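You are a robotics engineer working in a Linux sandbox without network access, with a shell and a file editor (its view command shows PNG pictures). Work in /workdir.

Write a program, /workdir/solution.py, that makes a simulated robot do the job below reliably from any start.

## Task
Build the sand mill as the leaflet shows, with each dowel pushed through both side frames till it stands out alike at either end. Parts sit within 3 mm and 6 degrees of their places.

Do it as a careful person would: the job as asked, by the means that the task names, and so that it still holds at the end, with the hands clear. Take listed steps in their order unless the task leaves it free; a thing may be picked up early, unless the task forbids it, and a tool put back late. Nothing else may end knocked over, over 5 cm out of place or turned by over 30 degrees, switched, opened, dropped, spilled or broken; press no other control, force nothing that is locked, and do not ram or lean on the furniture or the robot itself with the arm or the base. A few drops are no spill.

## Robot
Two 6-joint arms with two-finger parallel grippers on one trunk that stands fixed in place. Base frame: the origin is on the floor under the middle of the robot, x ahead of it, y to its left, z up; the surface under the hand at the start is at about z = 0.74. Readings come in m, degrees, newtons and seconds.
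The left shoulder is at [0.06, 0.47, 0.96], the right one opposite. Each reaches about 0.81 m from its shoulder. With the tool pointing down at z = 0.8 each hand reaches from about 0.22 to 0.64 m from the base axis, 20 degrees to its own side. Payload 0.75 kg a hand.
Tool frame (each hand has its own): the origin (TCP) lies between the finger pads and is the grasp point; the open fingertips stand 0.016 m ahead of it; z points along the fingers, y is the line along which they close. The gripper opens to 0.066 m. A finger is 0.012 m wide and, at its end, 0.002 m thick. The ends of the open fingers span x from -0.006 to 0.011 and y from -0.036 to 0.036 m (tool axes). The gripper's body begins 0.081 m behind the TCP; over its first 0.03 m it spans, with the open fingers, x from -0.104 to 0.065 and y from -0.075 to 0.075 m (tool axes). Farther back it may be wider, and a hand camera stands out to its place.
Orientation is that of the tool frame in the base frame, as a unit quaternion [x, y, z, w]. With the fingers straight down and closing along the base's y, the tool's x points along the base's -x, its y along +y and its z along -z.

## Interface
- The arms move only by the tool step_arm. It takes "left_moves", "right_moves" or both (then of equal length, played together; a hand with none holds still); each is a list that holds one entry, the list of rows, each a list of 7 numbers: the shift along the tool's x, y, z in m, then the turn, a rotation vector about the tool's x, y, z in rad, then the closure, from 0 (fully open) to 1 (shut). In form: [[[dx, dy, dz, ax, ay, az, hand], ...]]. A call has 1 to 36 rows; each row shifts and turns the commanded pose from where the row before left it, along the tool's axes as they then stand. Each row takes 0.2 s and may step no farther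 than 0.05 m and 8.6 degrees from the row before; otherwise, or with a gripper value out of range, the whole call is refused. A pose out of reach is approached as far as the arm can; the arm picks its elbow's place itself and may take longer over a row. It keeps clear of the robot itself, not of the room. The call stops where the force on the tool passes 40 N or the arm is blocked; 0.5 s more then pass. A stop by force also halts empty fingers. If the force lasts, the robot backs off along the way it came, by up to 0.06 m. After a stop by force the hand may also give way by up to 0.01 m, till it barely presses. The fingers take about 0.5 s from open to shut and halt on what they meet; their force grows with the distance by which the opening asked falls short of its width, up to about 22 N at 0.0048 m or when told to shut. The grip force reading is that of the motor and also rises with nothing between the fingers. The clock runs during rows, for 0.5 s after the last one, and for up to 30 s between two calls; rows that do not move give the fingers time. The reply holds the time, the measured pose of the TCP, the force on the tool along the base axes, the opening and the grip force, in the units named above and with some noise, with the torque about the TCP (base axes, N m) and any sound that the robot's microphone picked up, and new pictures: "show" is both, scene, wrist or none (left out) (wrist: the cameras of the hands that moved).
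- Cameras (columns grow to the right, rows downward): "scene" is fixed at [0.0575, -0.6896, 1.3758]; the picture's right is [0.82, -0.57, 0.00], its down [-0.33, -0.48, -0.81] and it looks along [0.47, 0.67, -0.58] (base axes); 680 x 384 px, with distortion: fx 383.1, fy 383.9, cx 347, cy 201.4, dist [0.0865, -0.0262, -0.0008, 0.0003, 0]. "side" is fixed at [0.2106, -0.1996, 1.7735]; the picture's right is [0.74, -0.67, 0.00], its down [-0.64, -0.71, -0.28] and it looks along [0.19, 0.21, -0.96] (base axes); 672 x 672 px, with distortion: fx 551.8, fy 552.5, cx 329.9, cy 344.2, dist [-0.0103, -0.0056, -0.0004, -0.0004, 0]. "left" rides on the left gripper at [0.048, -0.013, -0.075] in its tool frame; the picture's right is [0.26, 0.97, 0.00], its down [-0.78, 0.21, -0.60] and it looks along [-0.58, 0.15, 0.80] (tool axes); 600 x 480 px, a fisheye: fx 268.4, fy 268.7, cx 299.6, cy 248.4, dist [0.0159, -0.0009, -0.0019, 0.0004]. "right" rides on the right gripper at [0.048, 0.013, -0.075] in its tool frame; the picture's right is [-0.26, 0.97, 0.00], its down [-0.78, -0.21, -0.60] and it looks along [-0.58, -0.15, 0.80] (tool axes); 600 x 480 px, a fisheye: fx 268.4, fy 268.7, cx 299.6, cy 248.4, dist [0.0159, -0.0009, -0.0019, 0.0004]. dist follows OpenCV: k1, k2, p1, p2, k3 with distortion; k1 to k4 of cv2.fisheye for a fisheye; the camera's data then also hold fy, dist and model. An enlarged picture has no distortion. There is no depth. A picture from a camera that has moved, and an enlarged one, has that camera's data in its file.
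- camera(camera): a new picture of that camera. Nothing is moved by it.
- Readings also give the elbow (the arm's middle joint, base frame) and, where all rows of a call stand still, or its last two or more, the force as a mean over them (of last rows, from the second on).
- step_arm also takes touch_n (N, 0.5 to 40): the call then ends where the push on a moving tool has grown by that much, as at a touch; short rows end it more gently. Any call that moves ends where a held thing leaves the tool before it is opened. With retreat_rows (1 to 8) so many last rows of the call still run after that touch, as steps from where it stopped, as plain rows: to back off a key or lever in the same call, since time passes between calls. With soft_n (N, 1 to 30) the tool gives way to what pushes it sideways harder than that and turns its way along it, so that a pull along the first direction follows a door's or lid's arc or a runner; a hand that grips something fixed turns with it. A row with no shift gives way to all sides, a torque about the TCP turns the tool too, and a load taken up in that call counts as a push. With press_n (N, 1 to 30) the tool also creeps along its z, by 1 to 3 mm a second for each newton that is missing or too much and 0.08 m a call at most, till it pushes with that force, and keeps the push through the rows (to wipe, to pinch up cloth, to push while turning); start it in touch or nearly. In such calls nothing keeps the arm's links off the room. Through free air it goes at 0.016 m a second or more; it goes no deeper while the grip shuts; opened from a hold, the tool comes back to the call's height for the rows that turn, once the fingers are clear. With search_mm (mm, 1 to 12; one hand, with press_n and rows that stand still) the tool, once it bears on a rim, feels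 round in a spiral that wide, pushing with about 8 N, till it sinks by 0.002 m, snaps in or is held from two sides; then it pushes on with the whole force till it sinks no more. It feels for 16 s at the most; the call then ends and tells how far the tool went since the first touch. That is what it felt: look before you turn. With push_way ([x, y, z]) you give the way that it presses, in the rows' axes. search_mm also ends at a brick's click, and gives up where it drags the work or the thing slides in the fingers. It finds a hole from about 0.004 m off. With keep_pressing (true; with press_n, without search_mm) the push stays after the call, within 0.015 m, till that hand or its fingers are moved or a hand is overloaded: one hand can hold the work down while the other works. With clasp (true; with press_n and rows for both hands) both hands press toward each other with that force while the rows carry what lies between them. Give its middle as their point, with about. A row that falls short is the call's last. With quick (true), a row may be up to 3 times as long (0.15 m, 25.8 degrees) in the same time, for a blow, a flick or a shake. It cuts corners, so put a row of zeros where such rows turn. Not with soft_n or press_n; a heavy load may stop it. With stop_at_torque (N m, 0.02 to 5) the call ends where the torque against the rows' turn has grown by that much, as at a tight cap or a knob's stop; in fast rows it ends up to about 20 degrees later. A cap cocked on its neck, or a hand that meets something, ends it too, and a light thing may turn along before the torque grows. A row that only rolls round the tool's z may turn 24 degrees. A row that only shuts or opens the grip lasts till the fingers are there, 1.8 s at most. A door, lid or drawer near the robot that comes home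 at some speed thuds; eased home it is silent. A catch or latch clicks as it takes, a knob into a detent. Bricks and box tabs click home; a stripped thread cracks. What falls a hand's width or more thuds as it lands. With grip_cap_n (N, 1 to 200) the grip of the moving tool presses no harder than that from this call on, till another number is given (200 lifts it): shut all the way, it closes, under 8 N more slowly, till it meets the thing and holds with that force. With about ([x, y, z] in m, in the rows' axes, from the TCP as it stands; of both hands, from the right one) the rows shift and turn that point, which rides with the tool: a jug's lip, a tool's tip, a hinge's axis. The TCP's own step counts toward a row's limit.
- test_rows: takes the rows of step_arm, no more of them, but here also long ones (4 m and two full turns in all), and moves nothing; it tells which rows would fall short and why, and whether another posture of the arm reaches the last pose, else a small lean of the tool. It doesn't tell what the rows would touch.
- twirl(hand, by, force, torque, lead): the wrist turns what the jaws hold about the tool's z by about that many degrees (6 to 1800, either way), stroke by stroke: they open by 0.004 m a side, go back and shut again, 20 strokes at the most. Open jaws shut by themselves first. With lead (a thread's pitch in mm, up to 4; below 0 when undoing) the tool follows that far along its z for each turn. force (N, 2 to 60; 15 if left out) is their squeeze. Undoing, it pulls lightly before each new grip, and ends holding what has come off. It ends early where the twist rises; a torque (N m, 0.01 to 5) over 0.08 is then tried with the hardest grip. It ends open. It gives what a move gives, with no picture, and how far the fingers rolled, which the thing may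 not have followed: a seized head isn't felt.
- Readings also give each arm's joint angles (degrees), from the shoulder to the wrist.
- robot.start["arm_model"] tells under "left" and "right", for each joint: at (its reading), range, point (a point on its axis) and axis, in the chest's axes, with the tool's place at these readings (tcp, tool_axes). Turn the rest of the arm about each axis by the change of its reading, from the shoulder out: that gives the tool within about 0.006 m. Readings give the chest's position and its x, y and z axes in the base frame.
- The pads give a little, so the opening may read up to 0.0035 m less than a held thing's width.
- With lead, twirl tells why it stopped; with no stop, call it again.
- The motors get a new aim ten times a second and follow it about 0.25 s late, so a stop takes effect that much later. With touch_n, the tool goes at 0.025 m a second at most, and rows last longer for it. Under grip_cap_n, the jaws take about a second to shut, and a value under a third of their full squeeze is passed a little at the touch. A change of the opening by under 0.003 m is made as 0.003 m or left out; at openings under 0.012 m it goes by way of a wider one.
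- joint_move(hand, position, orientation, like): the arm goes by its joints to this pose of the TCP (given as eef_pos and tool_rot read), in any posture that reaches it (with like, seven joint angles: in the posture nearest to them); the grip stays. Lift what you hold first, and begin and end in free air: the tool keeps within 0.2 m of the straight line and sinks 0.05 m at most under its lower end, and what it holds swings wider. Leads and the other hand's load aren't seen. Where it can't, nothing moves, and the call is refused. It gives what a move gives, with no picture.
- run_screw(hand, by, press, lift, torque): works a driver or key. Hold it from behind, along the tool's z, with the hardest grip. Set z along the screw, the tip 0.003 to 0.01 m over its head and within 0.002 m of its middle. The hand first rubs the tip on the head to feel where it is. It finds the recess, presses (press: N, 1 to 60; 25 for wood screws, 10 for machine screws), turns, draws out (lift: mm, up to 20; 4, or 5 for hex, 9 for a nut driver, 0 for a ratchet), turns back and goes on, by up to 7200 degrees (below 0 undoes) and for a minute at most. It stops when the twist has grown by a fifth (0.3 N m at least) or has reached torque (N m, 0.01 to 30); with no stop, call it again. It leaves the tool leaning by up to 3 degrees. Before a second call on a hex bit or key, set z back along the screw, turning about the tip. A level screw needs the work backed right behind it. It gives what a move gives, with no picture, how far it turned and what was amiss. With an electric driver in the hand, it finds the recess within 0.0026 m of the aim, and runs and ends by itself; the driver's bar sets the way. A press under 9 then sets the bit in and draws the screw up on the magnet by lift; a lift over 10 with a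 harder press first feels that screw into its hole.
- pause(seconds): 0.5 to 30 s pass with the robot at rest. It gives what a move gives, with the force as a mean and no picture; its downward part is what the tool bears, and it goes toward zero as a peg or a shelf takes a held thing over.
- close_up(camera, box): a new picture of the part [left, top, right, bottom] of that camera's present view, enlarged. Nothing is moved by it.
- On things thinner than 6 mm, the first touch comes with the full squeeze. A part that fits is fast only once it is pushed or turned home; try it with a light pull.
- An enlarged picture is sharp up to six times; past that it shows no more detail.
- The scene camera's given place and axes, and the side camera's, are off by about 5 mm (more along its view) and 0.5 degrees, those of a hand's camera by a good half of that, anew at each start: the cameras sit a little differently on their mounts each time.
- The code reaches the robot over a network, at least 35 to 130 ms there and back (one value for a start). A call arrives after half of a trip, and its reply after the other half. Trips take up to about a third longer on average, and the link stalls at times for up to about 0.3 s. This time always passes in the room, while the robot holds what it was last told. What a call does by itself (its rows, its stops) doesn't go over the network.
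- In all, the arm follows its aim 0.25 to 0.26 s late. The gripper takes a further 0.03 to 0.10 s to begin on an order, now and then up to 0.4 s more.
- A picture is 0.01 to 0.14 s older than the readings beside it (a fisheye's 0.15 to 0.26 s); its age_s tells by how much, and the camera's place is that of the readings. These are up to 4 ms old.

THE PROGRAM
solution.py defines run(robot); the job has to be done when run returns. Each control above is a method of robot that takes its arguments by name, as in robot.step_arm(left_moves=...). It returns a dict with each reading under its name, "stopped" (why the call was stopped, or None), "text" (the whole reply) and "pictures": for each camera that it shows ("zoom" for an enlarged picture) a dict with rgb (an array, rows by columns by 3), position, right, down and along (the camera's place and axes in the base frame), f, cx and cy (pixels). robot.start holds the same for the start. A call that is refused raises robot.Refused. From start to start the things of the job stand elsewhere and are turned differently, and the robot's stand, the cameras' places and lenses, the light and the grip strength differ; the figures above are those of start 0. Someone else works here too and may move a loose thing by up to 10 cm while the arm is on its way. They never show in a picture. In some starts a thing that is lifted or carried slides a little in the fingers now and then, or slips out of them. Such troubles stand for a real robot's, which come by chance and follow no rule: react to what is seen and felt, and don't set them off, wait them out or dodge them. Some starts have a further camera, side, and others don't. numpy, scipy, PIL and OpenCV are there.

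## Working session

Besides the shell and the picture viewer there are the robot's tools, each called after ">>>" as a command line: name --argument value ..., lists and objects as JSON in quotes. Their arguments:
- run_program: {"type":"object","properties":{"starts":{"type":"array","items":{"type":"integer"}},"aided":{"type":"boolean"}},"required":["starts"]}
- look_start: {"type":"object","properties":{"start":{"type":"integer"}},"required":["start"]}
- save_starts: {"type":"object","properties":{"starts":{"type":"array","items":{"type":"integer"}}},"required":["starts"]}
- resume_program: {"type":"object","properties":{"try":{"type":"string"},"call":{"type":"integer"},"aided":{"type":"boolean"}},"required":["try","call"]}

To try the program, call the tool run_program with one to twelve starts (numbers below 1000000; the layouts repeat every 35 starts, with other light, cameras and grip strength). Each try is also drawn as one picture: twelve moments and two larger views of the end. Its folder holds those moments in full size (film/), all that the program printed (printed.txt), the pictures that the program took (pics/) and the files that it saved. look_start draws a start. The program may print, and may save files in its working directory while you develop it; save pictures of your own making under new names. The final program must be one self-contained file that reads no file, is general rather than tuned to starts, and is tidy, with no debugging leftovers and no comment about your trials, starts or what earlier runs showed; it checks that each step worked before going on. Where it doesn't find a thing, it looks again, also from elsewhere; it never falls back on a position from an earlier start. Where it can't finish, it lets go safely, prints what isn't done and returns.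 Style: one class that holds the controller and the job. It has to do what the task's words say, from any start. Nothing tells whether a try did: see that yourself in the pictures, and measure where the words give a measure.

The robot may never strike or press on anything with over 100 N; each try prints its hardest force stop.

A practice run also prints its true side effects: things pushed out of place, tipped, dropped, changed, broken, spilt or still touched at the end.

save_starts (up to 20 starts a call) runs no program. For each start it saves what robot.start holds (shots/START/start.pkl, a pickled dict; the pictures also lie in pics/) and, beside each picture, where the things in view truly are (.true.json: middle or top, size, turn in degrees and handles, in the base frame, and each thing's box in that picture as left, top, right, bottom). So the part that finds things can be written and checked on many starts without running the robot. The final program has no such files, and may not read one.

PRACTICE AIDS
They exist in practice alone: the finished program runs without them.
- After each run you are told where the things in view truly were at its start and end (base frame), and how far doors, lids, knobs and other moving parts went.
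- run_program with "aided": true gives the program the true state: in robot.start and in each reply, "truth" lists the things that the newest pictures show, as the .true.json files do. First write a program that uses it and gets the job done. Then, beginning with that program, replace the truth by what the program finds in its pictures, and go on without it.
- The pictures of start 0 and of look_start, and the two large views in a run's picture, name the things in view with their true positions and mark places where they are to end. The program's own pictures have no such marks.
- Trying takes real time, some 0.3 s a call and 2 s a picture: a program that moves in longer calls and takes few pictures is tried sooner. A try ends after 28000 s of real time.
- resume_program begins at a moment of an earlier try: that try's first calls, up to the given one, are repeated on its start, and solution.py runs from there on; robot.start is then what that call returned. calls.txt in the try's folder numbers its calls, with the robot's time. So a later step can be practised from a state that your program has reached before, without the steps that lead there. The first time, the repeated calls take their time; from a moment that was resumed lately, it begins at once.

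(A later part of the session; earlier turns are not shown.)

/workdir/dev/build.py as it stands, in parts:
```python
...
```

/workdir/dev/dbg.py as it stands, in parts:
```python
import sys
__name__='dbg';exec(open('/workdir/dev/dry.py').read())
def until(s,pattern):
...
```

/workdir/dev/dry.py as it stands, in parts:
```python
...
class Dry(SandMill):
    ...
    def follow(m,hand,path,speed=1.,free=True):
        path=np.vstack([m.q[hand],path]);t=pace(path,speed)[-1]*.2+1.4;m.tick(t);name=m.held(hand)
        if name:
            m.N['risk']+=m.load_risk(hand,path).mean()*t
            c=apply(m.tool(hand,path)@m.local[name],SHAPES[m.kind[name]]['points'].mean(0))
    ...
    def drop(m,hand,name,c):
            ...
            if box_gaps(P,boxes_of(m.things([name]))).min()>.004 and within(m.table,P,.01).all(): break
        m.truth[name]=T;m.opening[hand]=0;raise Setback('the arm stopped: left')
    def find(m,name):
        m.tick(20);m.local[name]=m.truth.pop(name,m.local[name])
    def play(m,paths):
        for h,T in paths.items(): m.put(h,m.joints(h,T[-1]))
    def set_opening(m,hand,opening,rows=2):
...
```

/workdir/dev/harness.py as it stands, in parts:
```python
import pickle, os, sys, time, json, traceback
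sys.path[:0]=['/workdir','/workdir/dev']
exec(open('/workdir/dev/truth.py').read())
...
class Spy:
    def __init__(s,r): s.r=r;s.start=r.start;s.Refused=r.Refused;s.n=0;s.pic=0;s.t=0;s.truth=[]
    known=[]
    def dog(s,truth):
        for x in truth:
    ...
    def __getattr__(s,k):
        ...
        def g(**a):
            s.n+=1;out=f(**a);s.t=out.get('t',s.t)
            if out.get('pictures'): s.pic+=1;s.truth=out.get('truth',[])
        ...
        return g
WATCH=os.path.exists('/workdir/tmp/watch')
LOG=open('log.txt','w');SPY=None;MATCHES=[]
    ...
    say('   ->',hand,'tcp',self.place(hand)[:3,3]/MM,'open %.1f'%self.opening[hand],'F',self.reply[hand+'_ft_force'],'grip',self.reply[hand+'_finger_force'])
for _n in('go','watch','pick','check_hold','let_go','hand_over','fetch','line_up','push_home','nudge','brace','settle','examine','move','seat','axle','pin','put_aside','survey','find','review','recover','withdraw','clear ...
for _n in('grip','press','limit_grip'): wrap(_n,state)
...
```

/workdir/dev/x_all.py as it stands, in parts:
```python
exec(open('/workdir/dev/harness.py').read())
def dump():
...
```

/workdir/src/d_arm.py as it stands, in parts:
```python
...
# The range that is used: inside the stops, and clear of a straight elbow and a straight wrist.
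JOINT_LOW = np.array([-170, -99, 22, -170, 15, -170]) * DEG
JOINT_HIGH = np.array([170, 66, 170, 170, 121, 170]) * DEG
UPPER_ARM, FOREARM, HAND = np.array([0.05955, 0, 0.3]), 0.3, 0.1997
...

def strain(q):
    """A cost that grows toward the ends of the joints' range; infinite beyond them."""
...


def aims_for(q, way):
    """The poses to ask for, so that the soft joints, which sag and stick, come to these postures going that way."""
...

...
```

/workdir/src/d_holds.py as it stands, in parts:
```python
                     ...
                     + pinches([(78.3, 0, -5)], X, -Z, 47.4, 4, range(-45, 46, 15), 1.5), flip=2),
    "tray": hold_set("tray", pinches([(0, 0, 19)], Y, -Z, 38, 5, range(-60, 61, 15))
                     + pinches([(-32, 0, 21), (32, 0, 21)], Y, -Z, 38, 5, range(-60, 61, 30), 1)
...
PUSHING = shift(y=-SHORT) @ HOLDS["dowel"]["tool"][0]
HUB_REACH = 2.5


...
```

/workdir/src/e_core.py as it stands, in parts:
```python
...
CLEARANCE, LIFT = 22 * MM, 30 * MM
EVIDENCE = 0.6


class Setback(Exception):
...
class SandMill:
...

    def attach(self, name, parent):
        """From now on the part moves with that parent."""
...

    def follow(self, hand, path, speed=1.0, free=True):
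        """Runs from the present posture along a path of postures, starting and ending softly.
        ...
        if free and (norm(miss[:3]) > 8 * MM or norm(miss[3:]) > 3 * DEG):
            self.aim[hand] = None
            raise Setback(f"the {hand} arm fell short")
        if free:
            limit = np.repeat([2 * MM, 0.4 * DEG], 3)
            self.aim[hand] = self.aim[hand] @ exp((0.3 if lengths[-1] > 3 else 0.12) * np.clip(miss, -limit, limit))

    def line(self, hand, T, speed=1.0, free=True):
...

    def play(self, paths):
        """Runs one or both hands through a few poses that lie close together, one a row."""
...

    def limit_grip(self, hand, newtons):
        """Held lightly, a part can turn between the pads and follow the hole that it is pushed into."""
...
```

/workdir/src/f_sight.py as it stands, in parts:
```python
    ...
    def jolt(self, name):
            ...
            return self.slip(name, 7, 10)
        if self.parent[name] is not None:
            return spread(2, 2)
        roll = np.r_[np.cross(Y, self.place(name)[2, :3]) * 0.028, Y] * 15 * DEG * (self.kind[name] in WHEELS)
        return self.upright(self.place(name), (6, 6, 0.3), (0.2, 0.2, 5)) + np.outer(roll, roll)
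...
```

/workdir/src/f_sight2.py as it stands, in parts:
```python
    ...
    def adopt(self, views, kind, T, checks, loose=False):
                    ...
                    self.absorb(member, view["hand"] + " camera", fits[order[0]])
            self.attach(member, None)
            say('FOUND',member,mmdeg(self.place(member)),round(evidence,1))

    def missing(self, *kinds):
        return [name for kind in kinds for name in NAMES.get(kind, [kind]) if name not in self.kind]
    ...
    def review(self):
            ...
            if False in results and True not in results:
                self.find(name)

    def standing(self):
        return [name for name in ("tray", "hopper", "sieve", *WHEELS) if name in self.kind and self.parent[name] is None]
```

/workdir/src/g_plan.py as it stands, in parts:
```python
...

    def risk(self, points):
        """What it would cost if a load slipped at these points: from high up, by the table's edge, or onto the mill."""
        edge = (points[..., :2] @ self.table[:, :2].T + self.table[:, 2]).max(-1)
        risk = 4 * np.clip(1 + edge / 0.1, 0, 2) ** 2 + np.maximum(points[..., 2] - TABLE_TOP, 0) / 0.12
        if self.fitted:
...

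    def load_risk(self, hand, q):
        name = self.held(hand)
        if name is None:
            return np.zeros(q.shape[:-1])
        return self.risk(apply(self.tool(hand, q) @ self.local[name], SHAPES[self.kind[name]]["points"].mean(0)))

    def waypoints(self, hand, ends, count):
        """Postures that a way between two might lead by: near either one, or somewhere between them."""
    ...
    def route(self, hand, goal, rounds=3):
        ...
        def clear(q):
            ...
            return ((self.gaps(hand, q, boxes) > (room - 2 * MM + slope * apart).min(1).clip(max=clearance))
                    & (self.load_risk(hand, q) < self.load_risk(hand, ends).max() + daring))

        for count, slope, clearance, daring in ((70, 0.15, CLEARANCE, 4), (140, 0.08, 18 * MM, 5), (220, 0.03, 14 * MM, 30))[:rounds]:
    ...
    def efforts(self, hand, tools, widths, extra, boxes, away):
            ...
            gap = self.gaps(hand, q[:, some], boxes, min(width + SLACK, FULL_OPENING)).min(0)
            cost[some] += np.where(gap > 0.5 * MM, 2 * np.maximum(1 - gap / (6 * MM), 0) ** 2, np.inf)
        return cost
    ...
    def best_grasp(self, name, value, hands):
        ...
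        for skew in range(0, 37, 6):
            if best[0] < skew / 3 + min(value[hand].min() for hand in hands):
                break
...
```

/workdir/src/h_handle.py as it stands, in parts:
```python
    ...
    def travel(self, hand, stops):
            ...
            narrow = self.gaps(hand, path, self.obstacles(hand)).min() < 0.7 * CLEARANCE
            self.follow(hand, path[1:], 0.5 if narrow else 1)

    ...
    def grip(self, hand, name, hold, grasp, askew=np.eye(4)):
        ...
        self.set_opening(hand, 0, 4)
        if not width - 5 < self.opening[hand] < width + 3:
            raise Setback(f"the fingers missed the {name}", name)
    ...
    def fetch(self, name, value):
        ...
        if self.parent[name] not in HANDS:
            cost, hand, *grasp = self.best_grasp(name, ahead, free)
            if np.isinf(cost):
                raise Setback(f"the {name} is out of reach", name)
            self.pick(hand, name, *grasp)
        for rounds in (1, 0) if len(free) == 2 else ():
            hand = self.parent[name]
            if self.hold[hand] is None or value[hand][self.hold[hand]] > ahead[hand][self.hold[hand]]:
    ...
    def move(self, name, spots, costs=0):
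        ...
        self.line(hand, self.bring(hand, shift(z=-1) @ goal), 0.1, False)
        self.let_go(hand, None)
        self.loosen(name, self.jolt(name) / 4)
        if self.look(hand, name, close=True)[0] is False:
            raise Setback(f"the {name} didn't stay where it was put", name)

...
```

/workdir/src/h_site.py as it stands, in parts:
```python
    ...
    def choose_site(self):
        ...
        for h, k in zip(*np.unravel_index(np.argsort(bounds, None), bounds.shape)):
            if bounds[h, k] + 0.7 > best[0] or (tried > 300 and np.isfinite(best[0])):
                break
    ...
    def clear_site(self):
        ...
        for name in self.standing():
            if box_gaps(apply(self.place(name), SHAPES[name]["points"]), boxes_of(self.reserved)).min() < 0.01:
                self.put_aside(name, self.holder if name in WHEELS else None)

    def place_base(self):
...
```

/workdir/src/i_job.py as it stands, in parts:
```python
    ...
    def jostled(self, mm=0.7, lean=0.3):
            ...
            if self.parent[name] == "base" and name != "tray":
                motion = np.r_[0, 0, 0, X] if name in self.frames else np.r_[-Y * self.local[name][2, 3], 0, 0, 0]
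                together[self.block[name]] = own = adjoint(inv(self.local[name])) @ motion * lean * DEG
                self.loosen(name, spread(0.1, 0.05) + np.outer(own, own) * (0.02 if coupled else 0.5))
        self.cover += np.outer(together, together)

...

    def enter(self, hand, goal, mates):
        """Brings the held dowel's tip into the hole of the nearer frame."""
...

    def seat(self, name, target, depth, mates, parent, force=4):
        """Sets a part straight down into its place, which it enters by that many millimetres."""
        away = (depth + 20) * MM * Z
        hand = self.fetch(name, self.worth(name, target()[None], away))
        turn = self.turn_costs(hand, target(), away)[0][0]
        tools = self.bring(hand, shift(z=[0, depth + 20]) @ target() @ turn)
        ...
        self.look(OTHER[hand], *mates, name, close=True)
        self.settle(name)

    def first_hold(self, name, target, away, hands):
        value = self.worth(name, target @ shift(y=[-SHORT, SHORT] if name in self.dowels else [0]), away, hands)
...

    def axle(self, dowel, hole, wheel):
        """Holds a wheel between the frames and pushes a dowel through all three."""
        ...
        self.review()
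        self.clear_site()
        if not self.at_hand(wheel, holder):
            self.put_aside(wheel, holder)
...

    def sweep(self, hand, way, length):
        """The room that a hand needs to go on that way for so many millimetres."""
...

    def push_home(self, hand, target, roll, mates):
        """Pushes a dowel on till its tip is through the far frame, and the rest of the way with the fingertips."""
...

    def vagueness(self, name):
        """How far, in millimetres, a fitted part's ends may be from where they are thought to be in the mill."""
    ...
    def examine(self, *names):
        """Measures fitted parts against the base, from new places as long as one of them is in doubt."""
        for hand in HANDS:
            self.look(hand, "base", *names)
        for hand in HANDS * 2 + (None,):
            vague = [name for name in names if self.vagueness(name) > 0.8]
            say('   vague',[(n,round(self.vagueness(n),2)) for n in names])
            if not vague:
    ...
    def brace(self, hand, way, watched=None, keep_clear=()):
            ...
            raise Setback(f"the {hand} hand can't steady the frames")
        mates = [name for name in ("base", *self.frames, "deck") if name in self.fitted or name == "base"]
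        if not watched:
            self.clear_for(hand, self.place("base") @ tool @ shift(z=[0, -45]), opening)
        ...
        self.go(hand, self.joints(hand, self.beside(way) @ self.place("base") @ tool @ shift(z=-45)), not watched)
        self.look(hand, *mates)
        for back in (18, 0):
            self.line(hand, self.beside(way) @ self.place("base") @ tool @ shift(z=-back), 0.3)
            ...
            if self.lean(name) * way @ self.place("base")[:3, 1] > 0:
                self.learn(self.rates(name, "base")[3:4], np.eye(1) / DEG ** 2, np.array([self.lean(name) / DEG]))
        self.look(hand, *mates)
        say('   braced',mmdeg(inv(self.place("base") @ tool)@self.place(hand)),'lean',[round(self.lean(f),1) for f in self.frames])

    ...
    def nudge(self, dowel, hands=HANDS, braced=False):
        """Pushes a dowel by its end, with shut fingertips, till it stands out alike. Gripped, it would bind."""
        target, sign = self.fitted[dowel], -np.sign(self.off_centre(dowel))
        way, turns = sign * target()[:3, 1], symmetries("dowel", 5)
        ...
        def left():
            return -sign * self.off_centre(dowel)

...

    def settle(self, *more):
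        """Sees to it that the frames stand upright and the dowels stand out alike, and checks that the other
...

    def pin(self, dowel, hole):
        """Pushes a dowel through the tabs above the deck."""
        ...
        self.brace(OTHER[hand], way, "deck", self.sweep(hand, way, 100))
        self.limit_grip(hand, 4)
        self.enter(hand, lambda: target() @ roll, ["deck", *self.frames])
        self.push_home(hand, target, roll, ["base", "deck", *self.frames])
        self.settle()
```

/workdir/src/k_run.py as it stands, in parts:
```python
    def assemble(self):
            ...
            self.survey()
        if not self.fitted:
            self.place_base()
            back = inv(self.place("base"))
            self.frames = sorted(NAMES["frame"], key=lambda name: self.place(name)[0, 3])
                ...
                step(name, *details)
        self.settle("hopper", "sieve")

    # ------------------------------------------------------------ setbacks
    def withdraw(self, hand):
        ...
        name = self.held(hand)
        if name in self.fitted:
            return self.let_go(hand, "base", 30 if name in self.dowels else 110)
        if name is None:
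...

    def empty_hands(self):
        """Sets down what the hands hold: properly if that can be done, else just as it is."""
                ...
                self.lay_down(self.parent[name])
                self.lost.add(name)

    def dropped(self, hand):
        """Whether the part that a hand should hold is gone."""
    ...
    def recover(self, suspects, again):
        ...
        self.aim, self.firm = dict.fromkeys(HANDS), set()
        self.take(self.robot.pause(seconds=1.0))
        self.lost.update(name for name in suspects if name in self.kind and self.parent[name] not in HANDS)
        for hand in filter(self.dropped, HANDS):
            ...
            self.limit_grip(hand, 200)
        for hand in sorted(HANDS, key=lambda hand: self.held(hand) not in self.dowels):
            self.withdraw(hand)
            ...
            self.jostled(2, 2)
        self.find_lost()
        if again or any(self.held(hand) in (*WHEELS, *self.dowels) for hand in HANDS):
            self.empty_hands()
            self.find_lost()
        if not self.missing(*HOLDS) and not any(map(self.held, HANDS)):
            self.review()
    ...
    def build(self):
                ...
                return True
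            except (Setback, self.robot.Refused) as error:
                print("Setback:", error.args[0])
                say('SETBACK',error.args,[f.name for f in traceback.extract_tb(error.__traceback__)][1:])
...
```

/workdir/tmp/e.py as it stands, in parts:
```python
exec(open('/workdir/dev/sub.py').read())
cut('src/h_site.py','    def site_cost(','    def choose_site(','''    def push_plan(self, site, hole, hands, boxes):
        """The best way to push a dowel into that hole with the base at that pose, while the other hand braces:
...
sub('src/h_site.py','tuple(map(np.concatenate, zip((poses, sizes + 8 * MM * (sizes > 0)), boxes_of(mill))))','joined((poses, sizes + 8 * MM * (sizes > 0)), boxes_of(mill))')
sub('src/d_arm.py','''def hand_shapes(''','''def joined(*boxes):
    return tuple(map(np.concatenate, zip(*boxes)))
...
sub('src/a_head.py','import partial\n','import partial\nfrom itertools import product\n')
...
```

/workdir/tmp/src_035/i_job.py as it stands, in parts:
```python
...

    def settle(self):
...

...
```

```bash
cd /workdir
cat > tmp/e1.py <<'EOF'
import sys;sys.path.insert(0,'/workdir/dev')
from sub import *
sub('src/d_arm.py',
'JOINT_LOW = np.array([-170, -99,','JOINT_LOW = np.array([-100, -99,',
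'JOINT_HIGH = np.array([170, 66,','JOINT_HIGH = np.array([100, 66,')
cut('src/d_arm.py','def strain(q):','def aims_for','''def wrist_reach(q):
    """How far the wrist is ahead of the waist's axis; right over it, the waist's angle would be undefined."""
    return UPPER_ARM[0] * np.cos(q[..., 1]) + UPPER_ARM[2] * np.sin(q[..., 1]) + FOREARM * np.sin(q[..., 1] + q[..., 2])


def strain(q):
    """A cost that grows toward the ends of the joints' range; infinite beyond them."""
    room = np.minimum(q - JOINT_LOW, JOINT_HIGH - q) / (np.array([20, 12, 25, 25, 20, 25]) * DEG)
    room[..., 0] = np.minimum(room[..., 0], (wrist_reach(q) - 0.07) / 0.04)
    room = np.nan_to_num(room, nan=-1)
    return np.where(room.min(-1) < 0, np.inf, (np.maximum(1 - room, 0) ** 2).sum(-1))


''')
sub('src/d_holds.py','pinches([(0, 0, 19)], Y, -Z, 38, 5, range(-60, 61, 15))','pinches([(0, 0, 21.5)], Y, -Z, 38, 4.5, range(-60, 61, 15))',
'HUB_REACH = 2.5\n','''# A wheel waits for its dowel so many millimetres off the middle, its hub close behind the nearer frame.
HUB_REACH = 1.5
# How a frame moves as it leans by one degree in its slots.
LEANING = adjoint(shift(z=-6)) @ np.r_[0, 0, 0, X * DEG]
''')
sub('src/e_core.py',
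'''    def attach(self, name, parent):''','''    def assume(self, rates, changes, deviation):
        """Takes in something that has to be so: numbers that have these rates are to change by that much."""
        self.learn(rates, np.eye(len(rates)) / deviation ** 2, np.asarray(changes) / deviation ** 2)

    def attach(self, name, parent):''',
'def follow(self, hand, path, speed=1.0, free=True):','def follow(self, hand, path, speed=1.0, free=True, retry=True):',
'''            self.aim[hand] = None
            raise Setback(f"the {hand} arm fell short")
''','''            self.aim[hand] = None
            say('   short',hand,miss[:3]/MM,self.q[hand]/DEG)
            if not retry or norm(miss[:3]) > 25 * MM:
                raise Setback(f"the {hand} arm fell short")
            return self.follow(hand, path[-1:], 0.3, retry=False)
''')
sub('src/f_sight.py',
'''        if self.parent[name] is not None:
            return spread(2, 2)
''','''        if name in self.frames and name in self.fitted:
            return 9 * np.outer(LEANING, LEANING)
        if self.parent[name] is not None:
            return spread(2, 2)
''')
sub('src/f_sight2.py',
'''            self.attach(member, None)
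''','''            self.attach(member, None)
            if loose:
                self.ground(member)
''',
'''    def missing(self, *kinds):''','''    def ground(self, name, height=3):
        """Takes in that a part lies on the table, if it seems to come within so many millimetres of it."""
        points = SHAPES[self.kind[name]]["points"]
        for _ in range(3):
            heights = apply(self.place(name), points)[:, 2] - TABLE_TOP
            if heights.min() < height * MM:
                rates = adjoint(pose(-points[heights.argmin()])) @ self.rates(name)
                self.assume(self.place(name)[2:3, :3] @ rates[:3], [-heights.min()], 0.3 * MM)

    def missing(self, *kinds):''')
sub('src/g_plan.py',
'''    def risk(self, points):
        """What it would cost if a load slipped at these points: from high up, by the table's edge, or onto the mill."""
''','''    def load_risk(self, hand, q):
        """What it would cost if a load slipped in these postures: from high up, by the table's edge, or onto the mill."""
        name = self.held(hand)
        if name is None:
            return np.zeros(q.shape[:-1])
        points = apply(self.tool(hand, q) @ self.local[name], SHAPES[self.kind[name]]["points"].mean(0))
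''',
'np.maximum(points[..., 2] - TABLE_TOP, 0) / 0.12','np.maximum(points[..., 2] - TABLE_TOP, 0) * (20 if name in WHEELS else 8)',
'''    def load_risk(self, hand, q):
        name = self.held(hand)
        if name is None:
            return np.zeros(q.shape[:-1])
        return self.risk(apply(self.tool(hand, q) @ self.local[name], SHAPES[self.kind[name]]["points"].mean(0)))

''','',
'''                    & (self.load_risk(hand, q) < self.load_risk(hand, ends).max() + daring))''',
'''                    & (self.load_risk(hand, q) < self.load_risk(hand, ends).max() + daring)
                    & (wrist_reach(q) > min(wrist_reach(ends).min(), 0.07) - 0.01))''',
'''np.where(gap > 0.5 * MM, 2 * np.maximum(1 - gap / (6 * MM), 0) ** 2, np.inf)''',
'''np.where(gap > -2 * MM, 2 * np.maximum(1 - gap / (6 * MM), 0) ** 2 + 8 * (gap < 0.5 * MM), np.inf)''')
sub('src/h_handle.py',
'0.5 if narrow else 1)','0.5 if narrow or self.held(hand) in WHEELS else 1)',
'< width + 3:','< width + 7:',
'''        self.let_go(hand, None)
        self.loosen(name, self.jolt(name) / 4)
''','''        self.let_go(hand, None)
        self.ground(name, 12)
        self.loosen(name, self.jolt(name) / 4)
''')
sub('src/h_site.py',
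'(tried > 300 and np.isfinite(best[0]))','(tried > 300 and best[0] < bounds[h, k] + 8)',
'''.min() < 0.01:
                self.put_aside(''','''.min() < 0.01:
                self.empty_hands()
                self.put_aside(''')

f='src/i_job.py'
sub(f,'''                motion = np.r_[0, 0, 0, X] if name in self.frames else np.r_[-Y * self.local[name][2, 3], 0, 0, 0]
                together[self.block[name]] = own = adjoint(inv(self.local[name])) @ motion * lean * DEG
                self.loosen(name, spread(0.1, 0.05) + np.outer(own, own) * (0.02 if coupled else 0.5))
''','''                slide = adjoint(inv(self.local[name])) @ np.r_[-Y * self.local[name][2, 3] * DEG, 0, 0, 0]
                together[self.block[name]] = own = (LEANING if name in self.frames else slide) * lean
                self.loosen(name, spread(0.1, 0.05) * (name not in self.frames) + np.outer(own, own) * (0.02 if coupled else 0.5))
''')
cut(f,'    def enter(self','    def seat(self','''    def mill(self):
        """The parts that a dowel is measured against."""
        return ["base", *(name for name in (*self.frames, "deck") if name in self.fitted)]

    def aligned(self, name, goal):
        """The goal for a round part, turned about its axis as the part is."""
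        return goal @ nearest(symmetries(self.kind[name], 1), inv(goal) @ self.place(name))

    def to_go(self, dowel):
        """How many millimetres a dowel that has entered its hole is short of its place."""
        return -(inv(self.fitted[dowel]()) @ self.place(dowel))[1, 3] / MM

    def thread(self, dowel):
        """Takes in that a dowel's axis leads through the holes that it has passed."""
        for y in (-25, 25):
            hole = (inv(self.place(dowel)) @ self.fitted[dowel]() @ shift(y=y))[:3, 3]
            if abs(hole[1]) < 45 * MM:
                self.assume((adjoint(pose(-hole)) @ self.rates(dowel, "base"))[[0, 2]], hole[::2], 0.3 * MM)

    def track(self, hand):
        """Measures the held dowel and the mill, either of which may have given way."""
        name = self.held(hand)
        self.jostled(0.7, 1.2)
        self.loosen(name, self.slip(name, 0.5, 2))
        for eye in (OTHER[hand], hand):
            self.look(eye, *self.mill(), name)
        if name in self.fitted:
            self.thread(name)

    def enter(self, hand, goal):
        """Brings the held dowel's tip into the hole of the nearer frame."""
        name, way = self.held(hand), goal()[:3, 1]
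        self.limit_grip(hand, LIGHT_GRIP)
        for _ in range(5):
            self.line_up(hand, goal, way, 81, self.mill(), apply(goal(), -0.028 * Y))
            self.advance(hand, lambda: goal() @ shift(y=-70.5), 5.5, way)
            self.track(hand)
            aside, left = self.offset(name, goal(), way)
            say('   ENTERED',aside,left)
            if aside < 2.5 and left < 73.5:
                self.fitted[name] = goal
                return
        raise Setback(f"the {name} doesn't find its hole")

    def centre(self, hand, goal):
        """Holds a wheel in line with the holes, its hub close behind the nearer frame: leaning with the push, that
        frame would clamp the dowel. It is held a little high, since the frames lift easily."""
        wheel, way = self.held(hand), goal()[:3, 1]
        self.loosen(wheel, self.slip(wheel, 0.2, 1))
        self.look(hand, *self.mill(), wheel)
        along = (self.place("base") - goal())[:3, 3] @ way - HUB_REACH * MM
        place = pose(along * way + 0.5 * MM * Z) @ self.aligned(wheel, goal())
        for tolerance in np.arange(0.6, 1.1, 0.05):
            if np.abs((place - self.place(wheel))[:3, 3] @ self.place("base")[:3, :3] * [1, 0.7, 1]).max() < tolerance * MM:
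                break
            self.line(hand, self.bring(hand, place), 0.12, wheel not in self.fitted)
        say('   centred',round(tolerance,2),mmdeg(inv(self.place("base"))@self.place(wheel)@inv(place)@pose(place[:3,3],self.place("base")[:3,:3]))[3:],(self.place(wheel)-place)[:3,3]@self.place("base")[:3,:3]/MM)

    def regrip(self, hand, way):
        """Takes a new hold of a wheel that hangs on its dowel, so that it lies as the dowel wants it."""
        wheel = self.held(hand)
        pushed = (self.place(wheel) - self.place("base"))[:3, 3] @ way + HUB_REACH * MM
        if pushed > 0.8 * MM:
            self.line(hand, pose(-pushed * way) @ self.place(hand), 0.12, False)
        self.set_opening(hand, self.opening[hand] + 4)
        self.set_opening(hand, 0, 6)
        self.loosen(wheel, self.slip(wheel, 1.5, 3))
        say('   regripped',pushed/MM,self.opening[hand])

    def leading(self, hand):
        """Gives the tool's pose, turned as it is now, for a place of the held dowel's rear end."""
        name = self.held(hand)
        turn = pose(turn=(inv(self.fitted[name]()) @ self.place(hand))[:3, :3])
        return lambda to_go, x=0, z=0: (self.fitted[name]() @ shift(x, -40 - to_go, z) @ turn
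                                        @ pose(-apply(self.local[name], -0.04 * Y)))

    def feed(self, hand, end):
        """Pushes the held dowel on, a little at a time, till it has about `end` millimetres to go. The hand only
        leads its rear end. Where it gets no farther, it backs off and aims anew, and at last it circles as it goes."""
        name, wheel, lead = self.held(hand), self.held(OTHER[hand]), self.leading(hand)
        goal, stalls, start = self.fitted[name], 0, self.to_go(name)
        least = start
        while self.to_go(name) > end + (4 if stalls else 1):
            if stalls > 7:
                raise Setback(f"the {name} doesn't go through")
            radius = (0, 0, 1.2, 1.8, 0, 2.4, 1.2, 1.8)[stalls]
            if stalls:
                self.line(hand, lead(least + 3), 0.12, False)
                self.track(hand)
                if wheel and self.to_go(name) < 58:
                    self.regrip(OTHER[hand], goal()[:3, 1])
                elif wheel:
                    self.centre(OTHER[hand], lambda: goal() @ about(1, 137 * stalls) @ shift(0.4 * radius))
            waiting = self.to_go(name)
            for _ in range(6 if stalls or least == start else 0):
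                if norm((lead(self.to_go(name)) - self.place(hand))[:3, 3]) > 0.7 * MM:
                    self.line(hand, lead(waiting), 0.12, False)
            for _ in range(3):
                before = self.to_go(name)
                if radius:
                    share = np.linspace(0, 1, 9)[1:]
                    self.play(hand, lead(before - 4 * share, radius * np.sin(7 * share), radius * np.cos(7 * share)))
                else:
                    self.line(hand, lead(max(before - 3.5, end - 1)), 0.12, False)
                say('   feed r%.1f'%radius,mmdeg(inv(goal())@self.place(name)@shift(y=-40))+[0,40,0,0,0,0],self.reply[hand+'_ft_force'],self.reply[OTHER[hand]+'_ft_force'])
                if not end < self.to_go(name) < before - 1.8:
                    break
            self.track(hand)
            say('   FED',mmdeg(inv(goal())@self.place(name)),wheel and np.round((inv(goal())@self.place(wheel))[:3,3]/MM,1),[round(self.lean(f),1) for f in self.frames],'base',mmdeg(self.place('base'))[[0,1,5]])
            stalls, least = 0 if self.to_go(name) < least - 2 else stalls + 1, min(least, self.to_go(name))
            if wheel and least < 64:
                self.fitted[wheel] = goal

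    def pull_out(self, hand):
        """Draws the held dowel back out of the nearer frame, unless it is stuck there. Its rear end is held low,
        since the frame leans after it."""
        name, lead = self.held(hand), self.leading(hand)
        self.limit_grip(hand, LIGHT_GRIP)
        expected = self.to_go(name) - 7
        while expected < self.to_go(name) < 80:
            self.line(hand, shift(z=-3) @ lead(self.to_go(name) + 5), 0.12, False)
            self.track(hand)
            expected += 3
            say('   pulled',self.to_go(name))
        self.limit_grip(hand, 200)
        if self.to_go(name) > 76:
            del self.fitted[name]
            self.fitted.pop(self.held(OTHER[hand]), None)

''')
sub(f,'''        away = (depth + 20) * MM * Z
''','''        away = (depth + 20) * MM * Z
        self.empty_hands(but=name)
''','''        self.settle(name)

''','''        self.check_seat(name)
        if name in self.frames:
            lean = exp(-self.lean(name) * LEANING)
            self.add(name, "base", inv(self.place("base")) @ target() @ lean, spread(0.15, 0.08) + np.outer(LEANING, LEANING))
        self.settle()

    def check_seat(self, *names):
        self.examine(*names)
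        for name in names:
            off = inv(self.fitted[name]()) @ self.place(name)
            if norm(off[:3, 3]) > 2.8 * MM or off[2, 2] < np.cos(5 * DEG):
                del self.fitted[name]
                raise Setback(f"the {name} doesn't sit in its place")

''')
cut(f,'    def axle(self','    def sweep(self','''    def take_up(self, dowel, wheel, target):
        """Gets a dowel ready beside the mill, and then a wheel into the other hand."""
        holder, pusher, along = self.holder, OTHER[self.holder], 0.1 * target()[:3, 1]
        self.empty_hands(but=dowel)
        if self.parent[dowel] not in HANDS:
            self.review()
        self.clear_site()
        if not self.at_hand(wheel, holder):
            self.empty_hands()
            self.put_aside(wheel, holder)
        self.fetch(dowel, self.first_hold(dowel, target(), along, [pusher]))
        roll = self.turn_costs(pusher, target(), along)[0][0]
        self.go(pusher, self.joints(pusher, self.bring(pusher, target() @ roll @ shift(y=-110))))
        self.check_hold(pusher)
        self.fetch(wheel, self.first_hold(wheel, target(), 0.06 * Z, [holder]))

    def pair(self, target):
        """The turns for the held wheel and the held dowel at which the two hands have the most room."""
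        holder, pusher = self.holder, OTHER[self.holder]
        rolls, roll_costs = self.turn_costs(pusher, target, 0.1 * target[:3, 1])
        pushing = self.joints(pusher, self.bring(pusher, target @ rolls @ shift(y=-30)))
        roll_costs = roll_costs + 0.3 * np.abs(pushing - self.q[pusher]).max(1)
        best = (np.inf,)
        for turn, cost in zip(*self.turn_costs(holder, target, 0.06 * Z)):
            shapes = [s for tool in self.bring(holder, shift(z=[0, 40]) @ target @ turn) for s in hand_shapes(holder, tool, 52)]
            total = cost + roll_costs + 3 * np.maximum(1 - self.gaps(pusher, pushing, boxes_of(shapes), 11) / 0.04, 0) ** 2
            if total.min() < best[0]:
                best = (total.min(), turn, rolls[total.argmin()])
        return best[1:]

    def axle(self, dowel, hole, wheel):
        """Holds a wheel between the frames and pushes a dowel through all three."""
        def target():
            return self.across_frames(*HOLES[hole])

        holder, pusher = self.holder, OTHER[self.holder]
        if (self.held(holder), self.hold.get(holder), self.held(pusher), self.hold.get(pusher)) != (wheel, 0, dowel, 0):
            self.take_up(dowel, wheel, target)
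        turn, roll = self.pair(target())
        way = (target() @ roll)[:3, 1]

        def goal():
            return target() @ roll

        def waiting():
            return pose(-MM * way) @ target() @ turn

        self.go(pusher, self.joints(pusher, self.bring(pusher, goal() @ shift(y=-110))))
        self.check_hold(pusher)
        self.go(holder, self.joints(holder, self.bring(holder, self.across_frames(0, 165) @ turn)))
        self.check_hold(holder)
        self.look(holder, *self.mill())
        if abs(self.worst_lean()) > 2:
            raise Setback("the frames lean")
        self.line_up(holder, waiting, -Z, 62, self.mill())
        self.advance(holder, lambda: shift(z=26) @ waiting(), 14)
        self.line(pusher, self.bring(pusher, goal() @ shift(y=-88)), 0.3)
        self.loosen(wheel, self.slip(wheel, 1, 2))
        for eye in (pusher, holder):
            self.look(eye, *self.mill(), wheel, at=self.place(wheel)[:3, 3])
        if not self.advance(holder, waiting, 40):
            raise Setback(f"the {wheel} wheel didn't go in")
        self.limit_grip(holder, LIGHT_GRIP)
        self.centre(holder, goal)
        self.enter(pusher, goal)
        self.centre(holder, goal)
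        self.feed(pusher, 42)
        self.fitted[wheel] = goal
        self.let_go(holder, "base", 110)
        self.limit_grip(holder, 200)
        self.loosen(wheel, spread((1, 2, 1), (1, 15, 1)))
        self.brace(holder, way, dowel, self.sweep(pusher, way, 50))
        self.push_home(pusher)
        self.settle()

''')
cut(f,'    def push_home(self','    def vagueness(self','''    def push_home(self, hand):
        """Pushes a dowel up to the far frame and through it, and the rest of the way with the fingertips."""
        name = self.held(hand)
        self.feed(hand, 30)
        self.feed(hand, 18)
        status(self)
        self.let_go(hand, "base", 25)
        self.limit_grip(hand, 200)
        self.jostled(0.7, 1)
        self.loosen(name, spread((0.3, 1.5, 0.3), 0.5))
        self.nudge(name, [hand], braced=True)

    def resume(self, dowel):
        """Takes hold again of a dowel that is only part of the way in, and pushes it home."""
        target, left = self.fitted[dowel], abs(self.to_go(dowel))
        turns = symmetries("dowel", 5)
        turns = turns[turns[:, 1, 1] * self.to_go(dowel) > 0]
        way, tools = (target() @ turns[0])[:3, 1], target() @ turns @ PUSHING
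        costs = {hand: self.efforts(hand, tools, 10, 0, self.obstacles(but=[dowel]), left * MM * way) for hand in HANDS}
        hand = min(HANDS, key=lambda h: costs[h].min())
        if np.isinf(costs[hand].min()):
            raise Setback(f"the end of the {dowel} is out of reach")
        roll = turns[costs[hand].argmin()]
        turn = nearest(symmetries("dowel", 5), inv(self.place(dowel)) @ target() @ roll)
        self.grip(hand, dowel, 0, turn @ HOLDS["dowel"]["tool"][0])
        self.fitted[dowel] = lambda: target() @ roll
        self.limit_grip(hand, LIGHT_GRIP)
        self.line(hand, self.bring(hand, self.aligned(dowel, target() @ roll @ shift(y=-left))), 0.12, False)
        if dict(zip(self.dowels, WHEELS)).get(dowel, dowel) not in self.fitted:
            self.pull_out(hand)
            raise Setback(f"the {dowel} has missed its wheel")
        self.brace(OTHER[hand], way, dowel, self.sweep(hand, way, left))
        self.track(hand)
        self.push_home(hand)

    def lean(self, frame):
        return (inv(self.place("base")) @ self.place(frame))[1, 2] / DEG

    def worst_lean(self):
        return max(map(self.lean, self.frames), key=abs) if {*NAMES["frame"]} <= {*self.fitted} else 0

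    def worst_dowel(self):
        """How many millimetres the dowel is off its place that is the farthest off, and its name."""
        return max(((abs(self.to_go(name)), name) for name in self.dowels if name in self.fitted), default=(0, None))

''')
sub(f,'''            vague = [name for name in names if self.vagueness(name) > 0.8]
''','''            for name in {*names} & {*self.dowels}:
                self.thread(name)
            vague = [name for name in names if self.vagueness(name) > 0.8]
''',
'''        mates = [name for name in ("base", *self.frames, "deck") if name in self.fitted or name == "base"]
''','',
'''        self.look(hand, *mates)
        for back in (18, 0):''','''        self.look(hand, *self.mill())
        for back in (18, 0):''',
'''                self.learn(self.rates(name, "base")[3:4], np.eye(1) / DEG ** 2, np.array([self.lean(name) / DEG]))
        self.look(hand, *mates)
''','''                self.assume(self.rates(name, "base")[3:4], [self.lean(name) * DEG], DEG)
        self.look(hand, *self.mill())
''',
'-np.sign(self.off_centre(dowel))','np.sign(self.to_go(dowel))',
'return -sign * self.off_centre(dowel)','return sign * self.to_go(dowel)')
cut(f,'    def settle(self','    def pin(self','''    def settle(self):
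        """Sees to it that the frames stand upright and the dowels stand out alike."""
        for _ in range(8):
            self.examine(*(name for name in self.fitted if name in (*self.frames, *self.dowels, "deck")))
            status(self)
            off, dowel = self.worst_dowel()
            if off > 23:
                self.resume(dowel)
            elif abs(self.worst_lean()) > 1.3:
                way = np.sign(self.worst_lean()) * self.place("base")[:3, 1]
                hand = min(HANDS, key=lambda h: self.brace_plan(h, way)[0])
                self.brace(hand, way)
                self.unbrace(hand, way)
            elif off > 1.7:
                self.nudge(dowel)
            else:
                return
        raise Setback("the mill doesn't come straight")

''')
sub(f,'''        self.clear_site()
        _, hand, way, _ =''','''        self.empty_hands(but=dowel)
        self.clear_site()
        _, hand, way, _ =''',
'''        self.limit_grip(hand, 4)
        self.enter(hand, lambda: target() @ roll, ["deck", *self.frames])
        self.push_home(hand, target, roll, ["base", "deck", *self.frames])
''','''        self.enter(hand, lambda: target() @ roll)
        self.push_home(hand)
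''')
cut('src/e_core.py','    def play(self','    def limit_grip','''    def play(self, hand, tools):
        """Runs a hand through a few poses that lie close together, one a row."""
        q = np.vstack([self.q[hand], self.joints(hand, tools)])
        if not np.abs(np.diff(q, axis=0)).max() < 6 * DEG:
            raise Setback("a small move leads out of reach")
        self.send({hand: aims_for(q[1:], np.clip(np.diff(q, axis=0) / (0.05 * DEG), -1, 1))[[*range(len(tools)), -1]]})

''')
sub('src/e_core.py','EVIDENCE = 0.6\n','EVIDENCE = 0.6\nLIGHT_GRIP = 4\n')
f='src/k_run.py'
sub(f,'''        if not self.fitted:
            self.place_base()
''','''        if not (self.fitted or self.dowels and np.allclose(self.site, self.place("base"), atol=0.03)):
            self.empty_hands(but="base")
            self.place_base()
''',
'''        self.settle("hopper", "sieve")
''','''        self.check_seat("hopper", "sieve")
''',
'''        if name in self.fitted:
            return self.let_go(''','''        if name in self.fitted and name in self.dowels and self.to_go(name) > 52:
            self.pull_out(hand)
        if name in self.fitted:
            return self.let_go(''',
'def empty_hands(self):','def empty_hands(self, but=None):',
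'''                if name:
                    self.put_aside''','''                if name not in (None, but):
                    self.put_aside''',
'''                self.lost.add(name)

    def dropped''','''                self.find(name)

    def dropped''',
'''        self.take(self.robot.pause(seconds=1.0))
''','''        for hand in HANDS:
            self.limit_grip(hand, 200)
        self.take(self.robot.pause(seconds=1.0))
''',
'''        for hand in HANDS:
            self.limit_grip(hand, 200)
        for hand in sorted''','''        for hand in sorted''',
'''        self.find_lost()
        if again or any(self.held(hand) in (*WHEELS, *self.dowels) for hand in HANDS):
            self.empty_hands()
            self.find_lost()
''','''        off, dowel = self.worst_dowel()
        if off > 23:
            self.loosen(dowel, spread(3, 6))
            self.thread(dowel)
        self.find_lost()
        if again or off > 3 or abs(self.worst_lean()) > 2:
            self.empty_hands()
''')
sub('dev/dry.py','''    def play(m,paths):
        for h,T in paths.items(): m.put(h,m.joints(h,T[-1]))''','''    def play(m,h,T): m.put(h,m.joints(h,T[-1]))''')
sub('dev/harness.py',"'resume','lay_down'","'resume','pull_out','take_up','check_seat','lay_down'")
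EOF
python3 tmp/e1.py && python3 dev/build.py dev/x_all.py && grep -n "off_centre\|near_lean\|back_up\|self.risk" src/*.py; sed -n '/def empty_hands/,/def build/p' src/k_run.py
```

```text
2748 lines
    def empty_hands(self, but=None):
        """Sets down what the hands hold: properly if that can be done, else just as it is."""
        for hand in HANDS:
            name = self.held(hand)
            try:
                if name not in (None, but):
                    self.put_aside(name, self.holder if name in WHEELS else None)
            except Setback:
                if self.dropped(hand) or self.parent[name] not in HANDS:
                    raise
                self.lay_down(self.parent[name])
                self.find(name)

    def dropped(self, hand):
        """Whether the part that a hand should hold is gone."""
        return bool(self.held(hand)) and self.opening[hand] < min(self.gripped[hand] / 3, 2)

    def recover(self, suspects, again):
        """After a setback: frees the hands, and finds out where everything is."""
        self.aim, self.firm = dict.fromkeys(HANDS), set()
        for hand in HANDS:
            self.limit_grip(hand, 200)
        self.take(self.robot.pause(seconds=1.0))
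        self.lost.update(name for name in suspects if name in self.kind and self.parent[name] not in HANDS)
        for hand in filter(self.dropped, HANDS):
            name = self.held(hand)
            self.attach(name, "base" if name in self.fitted else None)
            self.loosen(name, self.jolt(name))
            if name not in self.fitted:
                self.local[name][2, 3] = TABLE_TOP
                self.lost.add(name)
        for hand in sorted(HANDS, key=lambda hand: self.held(hand) not in self.dowels):
            self.withdraw(hand)
        for hand in HANDS:
            name = self.held(hand)
            if name in suspects:
                self.loosen(name, self.jolt(name))
                if not self.held(OTHER[hand]) and self.watch(OTHER[hand], self.place(name)[:3, 3], [name]):
                    self.look(OTHER[hand], name)
                again |= self.look(hand, name)[0] is False
        if self.fitted:
            self.jostled(2, 2)
        off, dowel = self.worst_dowel()
        if off > 23:
            self.loosen(dowel, spread(3, 6))
            self.thread(dowel)
        self.find_lost()
        if again or off > 3 or abs(self.worst_lean()) > 2:
            self.empty_hands()
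        if not self.missing(*HOLDS) and not any(map(self.held, HANDS)):
            self.review()
            self.settle()

    def find_lost(self):
        while self.lost:
            name = min(self.lost)
            self.find(name)
            self.lost.discard(name)

    def build(self):
```

```bash
cd /workdir && python3 - <<'EOF'
import sys;sys.path.insert(0,'/workdir/dev')
from sub import *
sub('src/i_job.py','target @ rolls @ shift(y=-30)','target @ rolls @ shift(y=-40)')
sub('src/k_run.py','''            except (Setback, self.robot.Refused) as error:
                print("While''','''            except (Setback, Failure, self.robot.Refused) as error:
                print("While''')
sub('dev/harness.py',"            s.n+=1;out=f(**a)","            if s.t>LIMIT and not s.over: s.over=True;raise Failure('dev time limit')\n            s.n+=1;out=f(**a)","    known=[]\n","    known=[];over=False\n","WATCH=os","LIMIT=2700\nWATCH=os")
EOF
python3 dev/build.py dev/x_all.py; export OMP_NUM_THREADS=1 OPENBLAS_NUM_THREADS=1; time timeout 570 python3 dev/dry.py 0 1 2 3 4 5 6 7 8 9 10 11
```

```text
2748 lines
0 ok r [355   0   0] t1070 laden831 risk1430 cpu53 aside:tray BASE >do120 >do146 >do147 >do185 >do150
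1 ok l [ 370  105 -165] t1017 laden761 risk1194 cpu49 aside:tray aside:yellow BASE >do73 >do77
2 ok l [445  75   0] t1052 laden782 risk1203 cpu46 BASE >do153 aside:red >do92 >de86 >do136 >do82
3 ok r [363 -75 179] t1020 laden807 risk1309 cpu43 aside:yellow frame 2#14 frame 1#28 >do87 >do132 >do126 >do138
4 ok r [355 -30   0] t1138 laden829 risk1296 cpu50 aside:tray aside:hopper aside:red BASE >do139 >do156 >do154 >do160
5 ok l [415 135 180] t1152 laden839 risk1240 cpu67 aside:sieve aside:yellow BASE >do87 aside:red >re94 >do90 >de128 >do139 >do78
6 ok r [355 -15   0] t1070 laden817 risk1393 cpu43 aside:red BASE >do178 >do148 >do184 >do185
7 ok l [370  45  15] t973 laden716 risk1238 cpu59 BASE >do167 aside:red >de95
8 ok r [370 -45 -15] t1076 laden814 risk1239 cpu48 aside:yellow BASE >do105 >do63 >do80 >do140
9 ok r [370 -60 -15] t1044 laden791 risk1286 cpu61 aside:tray BASE >do79 >do156 >do128 >do171
10 ok r [ 340 -135  165] t1113 laden848 risk1303 cpu63 aside:tray aside:yellow BASE tray#43 frame 2#17 frame 1#17 >do102 >do76 >do121 >do144
11 ok l [430 180 180] t1141 laden841 risk1207 cpu40 aside:hopper aside:yellow BASE >do115 aside:red >do101 >de79 >do105 >do101
real	5m27.669s
user	10m19.763s
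sys	0m3.110s
```

```bash
cd /workdir && export OMP_NUM_THREADS=1 OPENBLAS_NUM_THREADS=1; time DROP=0.08 timeout 575 python3 dev/dry.py 12 13 14 15 16 17 18 19 20 21 | cut -c1-420
```

```text
12 ok l [ 415  135 -180] t1571 laden1043 risk1328 cpu80 aside:tray aside:yellow BASE >do71 DROP yellow/1 !!arm stopped: left@3 aside:dowel 1 >do103 aside:yellow DROP yellow/1 aside:yellow >do68 aside:red >do107 >de113 >do113 DROP dowel 3/0 !!arm stopped: left@8 >do100 >do139 >do173 DROP sieve/2
13 ok l [415 105 180] t1372 laden1006 risk1365 cpu82 BASE aside:yellow >do88 DROP yellow/1 !!arm stopped: left@3 aside:dowel 1 >do122 DROP dowel 1/0 aside:yellow DROP yellow/0 >do80 aside:red >re82 >do93 >de128 >do144 >do70
14 ok l [370  60  15] t1364 laden885 risk1302 cpu84 aside:sieve aside:yellow BASE >do139 DROP dowel 1/0 !!arm stopped: left@3 >do93 >do145 DROP deck/1 !!arm stopped: left@7 deck#59 >de144 DROP deck/1 deck#59 >de171 DROP dowel 3/0 !!arm stopped: left@8 >do100 >do183
15 False r [ 325   30 -165] t480 laden85 risk41 cpu26 aside:sieve aside:red BASE DROP frame 2/1 !!arm stopped: left@1 frame 2#30 DROP frame 2/0 !!frame 2 is out of reach@1
16 ok r [325 -45 165] t1648 laden1170 risk1538 cpu103 aside:tray aside:red BASE frame 1#14 >do159 DROP yellow/1 !!arm stopped: left@3 aside:dowel 1 >do135 aside:yellow DROP dowel 1/0 >do115 >do176 >do188 DROP red/0 !!arm stopped: left@5 aside:dowel 2 >do101 DROP dowel 2/0 aside:red DROP red/0 aside:red
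17 ok l [370  45  15] t1648 laden1062 risk1384 cpu116 aside:tray BASE DROP tray/0 !!arm stopped: left@0 DROP tray/1 >tr132 >do143 aside:red DROP red/0 !!arm stopped: left@5 aside:red >re95 >do115 DROP red/0 aside:dowel 2 >do152 aside:red DROP dowel 2/0 >do172 deck#48 >do134 >do193
18 ok r [355  15 180] t1202 laden866 risk1352 cpu64 aside:tray aside:hopper BASE DROP frame 1/1 !!arm stopped: left@2 frame 1#30 >fr114 >do135 >do76 >do157 >do196 >do200
19 ok r [325 -30 150] t1522 laden1018 risk1312 cpu103 BASE >do128 DROP dowel 1/0 !!arm stopped: left@3 >do104 >do108 >do121 DROP dowel 2/0 !!arm stopped: left@5 >do78 DROP red/1 aside:dowel 2 >do103 aside:red >do98 >do100 DROP dowel 4/0 !!arm stopped: left@9 >do141
20 ok r [430 -75   0] t1367 laden926 risk1297 cpu63 aside:red BASE tray#44 frame 2#8 DROP frame 2/0 !!arm stopped: left@1 frame 2#37 >fr75 frame 1#9 >do70 DROP dowel 1/0 !!arm stopped: left@3 >do141 >do142 DROP dowel 2/0 !!arm stopped: left@5 >do97 >do96 >do132
21 ok l [355 105 180] t1599 laden1061 risk1358 cpu66 BASE aside:yellow >do94 >do154 DROP dowel 1/0 !!arm stopped: left@3 >do143 >do97 >do114 DROP dowel 2/0 !!arm stopped: left@5 aside:red DROP red/1 aside:red DROP dowel 2/0 >do129 >do65 >do151 DROP dowel 4/0 !!arm stopped: left@9 >do97 >do210
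real	6m56.217s
user	13m0.531s
sys	0m8.539s
```

```bash
cd /workdir && python3 - <<'EOF'
import sys;sys.path.insert(0,'/workdir/dev')
from sub import *
sub('src/h_handle.py','''            cost, hand, *grasp = self.best_grasp(name, ahead, free)
            if np.isinf(cost):
''','''            cost, hand, *grasp = self.best_grasp(name, ahead, free)
            if np.isinf(cost) and len(free) < 2:
                self.empty_hands()
                return self.fetch(name, value)
            if np.isinf(cost):
''')
sub('src/g_plan.py','min(value[hand].min() for hand in hands):','min((value[hand].min() for hand in hands), default=0):')
sub('src/h_site.py','''                self.empty_hands()
                self.put_aside(''','''                self.put_aside(''')
sub('src/i_job.py','''            self.empty_hands()
            self.put_aside(wheel, holder)''','''            self.put_aside(wheel, holder)''',
'''        self.fetch(wheel, self.first_hold(wheel, target(), 0.06 * Z, [holder]))
''','''        self.fetch(wheel, self.first_hold(wheel, target(), 0.06 * Z, [holder]))
        if not self.held(pusher):
            raise Setback(f"the {wheel} wheel is hard to get at")
''')
sub('dev/dry.py',"m.truth[name]=T;","m.truth[name]=T;say('dropped at',name,mmdeg(T),T[2,:3]);")
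EOF
export OMP_NUM_THREADS=1 OPENBLAS_NUM_THREADS=1; DROP=0.08 timeout 575 python3 dev/dry.py 15 | cut -c1-300; grep -v "^ " tmp/dry_15.txt | cut -c1-200 | head -20
```

```text
15 False r [ 325   30 -165] t480 laden85 risk41 cpu27 aside:sieve aside:red BASE DROP frame 2/1 !!arm stopped: left@1 frame 2#30 DROP frame 2/0 !!frame 2 is out of reach@1
SITE 6.1 [ 325.   30. -165.] right tried 301 of 4631
grip left sieve 3
grip right red 0
grip left base 2
SITE 3.1 [ 325.   30. -165.] right tried 2 of 4631
grip left tray 9
grip left frame 2 2
dropped at frame 2 [290.  252.  743.  -74.1  61.2 -61.2] [ 0. -1.  0.]
SETBACK ('the arm stopped: left',) ['assemble', 'seat', 'go', 'travel', 'follow', 'drop']
grip left frame 2 30
dropped at frame 2 [731.8 394.9 743.   87.2  26.2  26.2] [0. 1. 0.]
SETBACK ('the arm stopped: left',) ['assemble', 'seat', 'fetch', 'hand_over', 'go', 'travel', 'follow', 'drop']
SETBACK ('the frame 2 is out of reach', 'frame 2') ['assemble', 'seat', 'fetch']
SETBACK ('the frame 2 is out of reach', 'frame 2') ['assemble', 'seat', 'fetch']
SETBACK ('the frame 2 is out of reach', 'frame 2') ['assemble', 'seat', 'fetch']
SETBACK ('the frame 2 is out of reach', 'frame 2') ['assemble', 'seat', 'fetch']
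SETBACK ('the frame 2 is out of reach', 'frame 2') ['assemble', 'seat', 'fetch']
SETBACK ('the frame 2 is out of reach', 'frame 2') ['assemble', 'seat', 'fetch']
```

```bash
cd /workdir && python3 dev/build.py dev/x_all.py && ls runs | tail -9 && du -sh runs && df -h /workdir | tail -1
```

```text
2751 lines
038_start60
039_start36
039_start37
039_start39
039_start40
039_start41
039_start42
039_start44
039_start45
2.8G	runs
/dev/vda        252G  4.5G   77G   6% /
```

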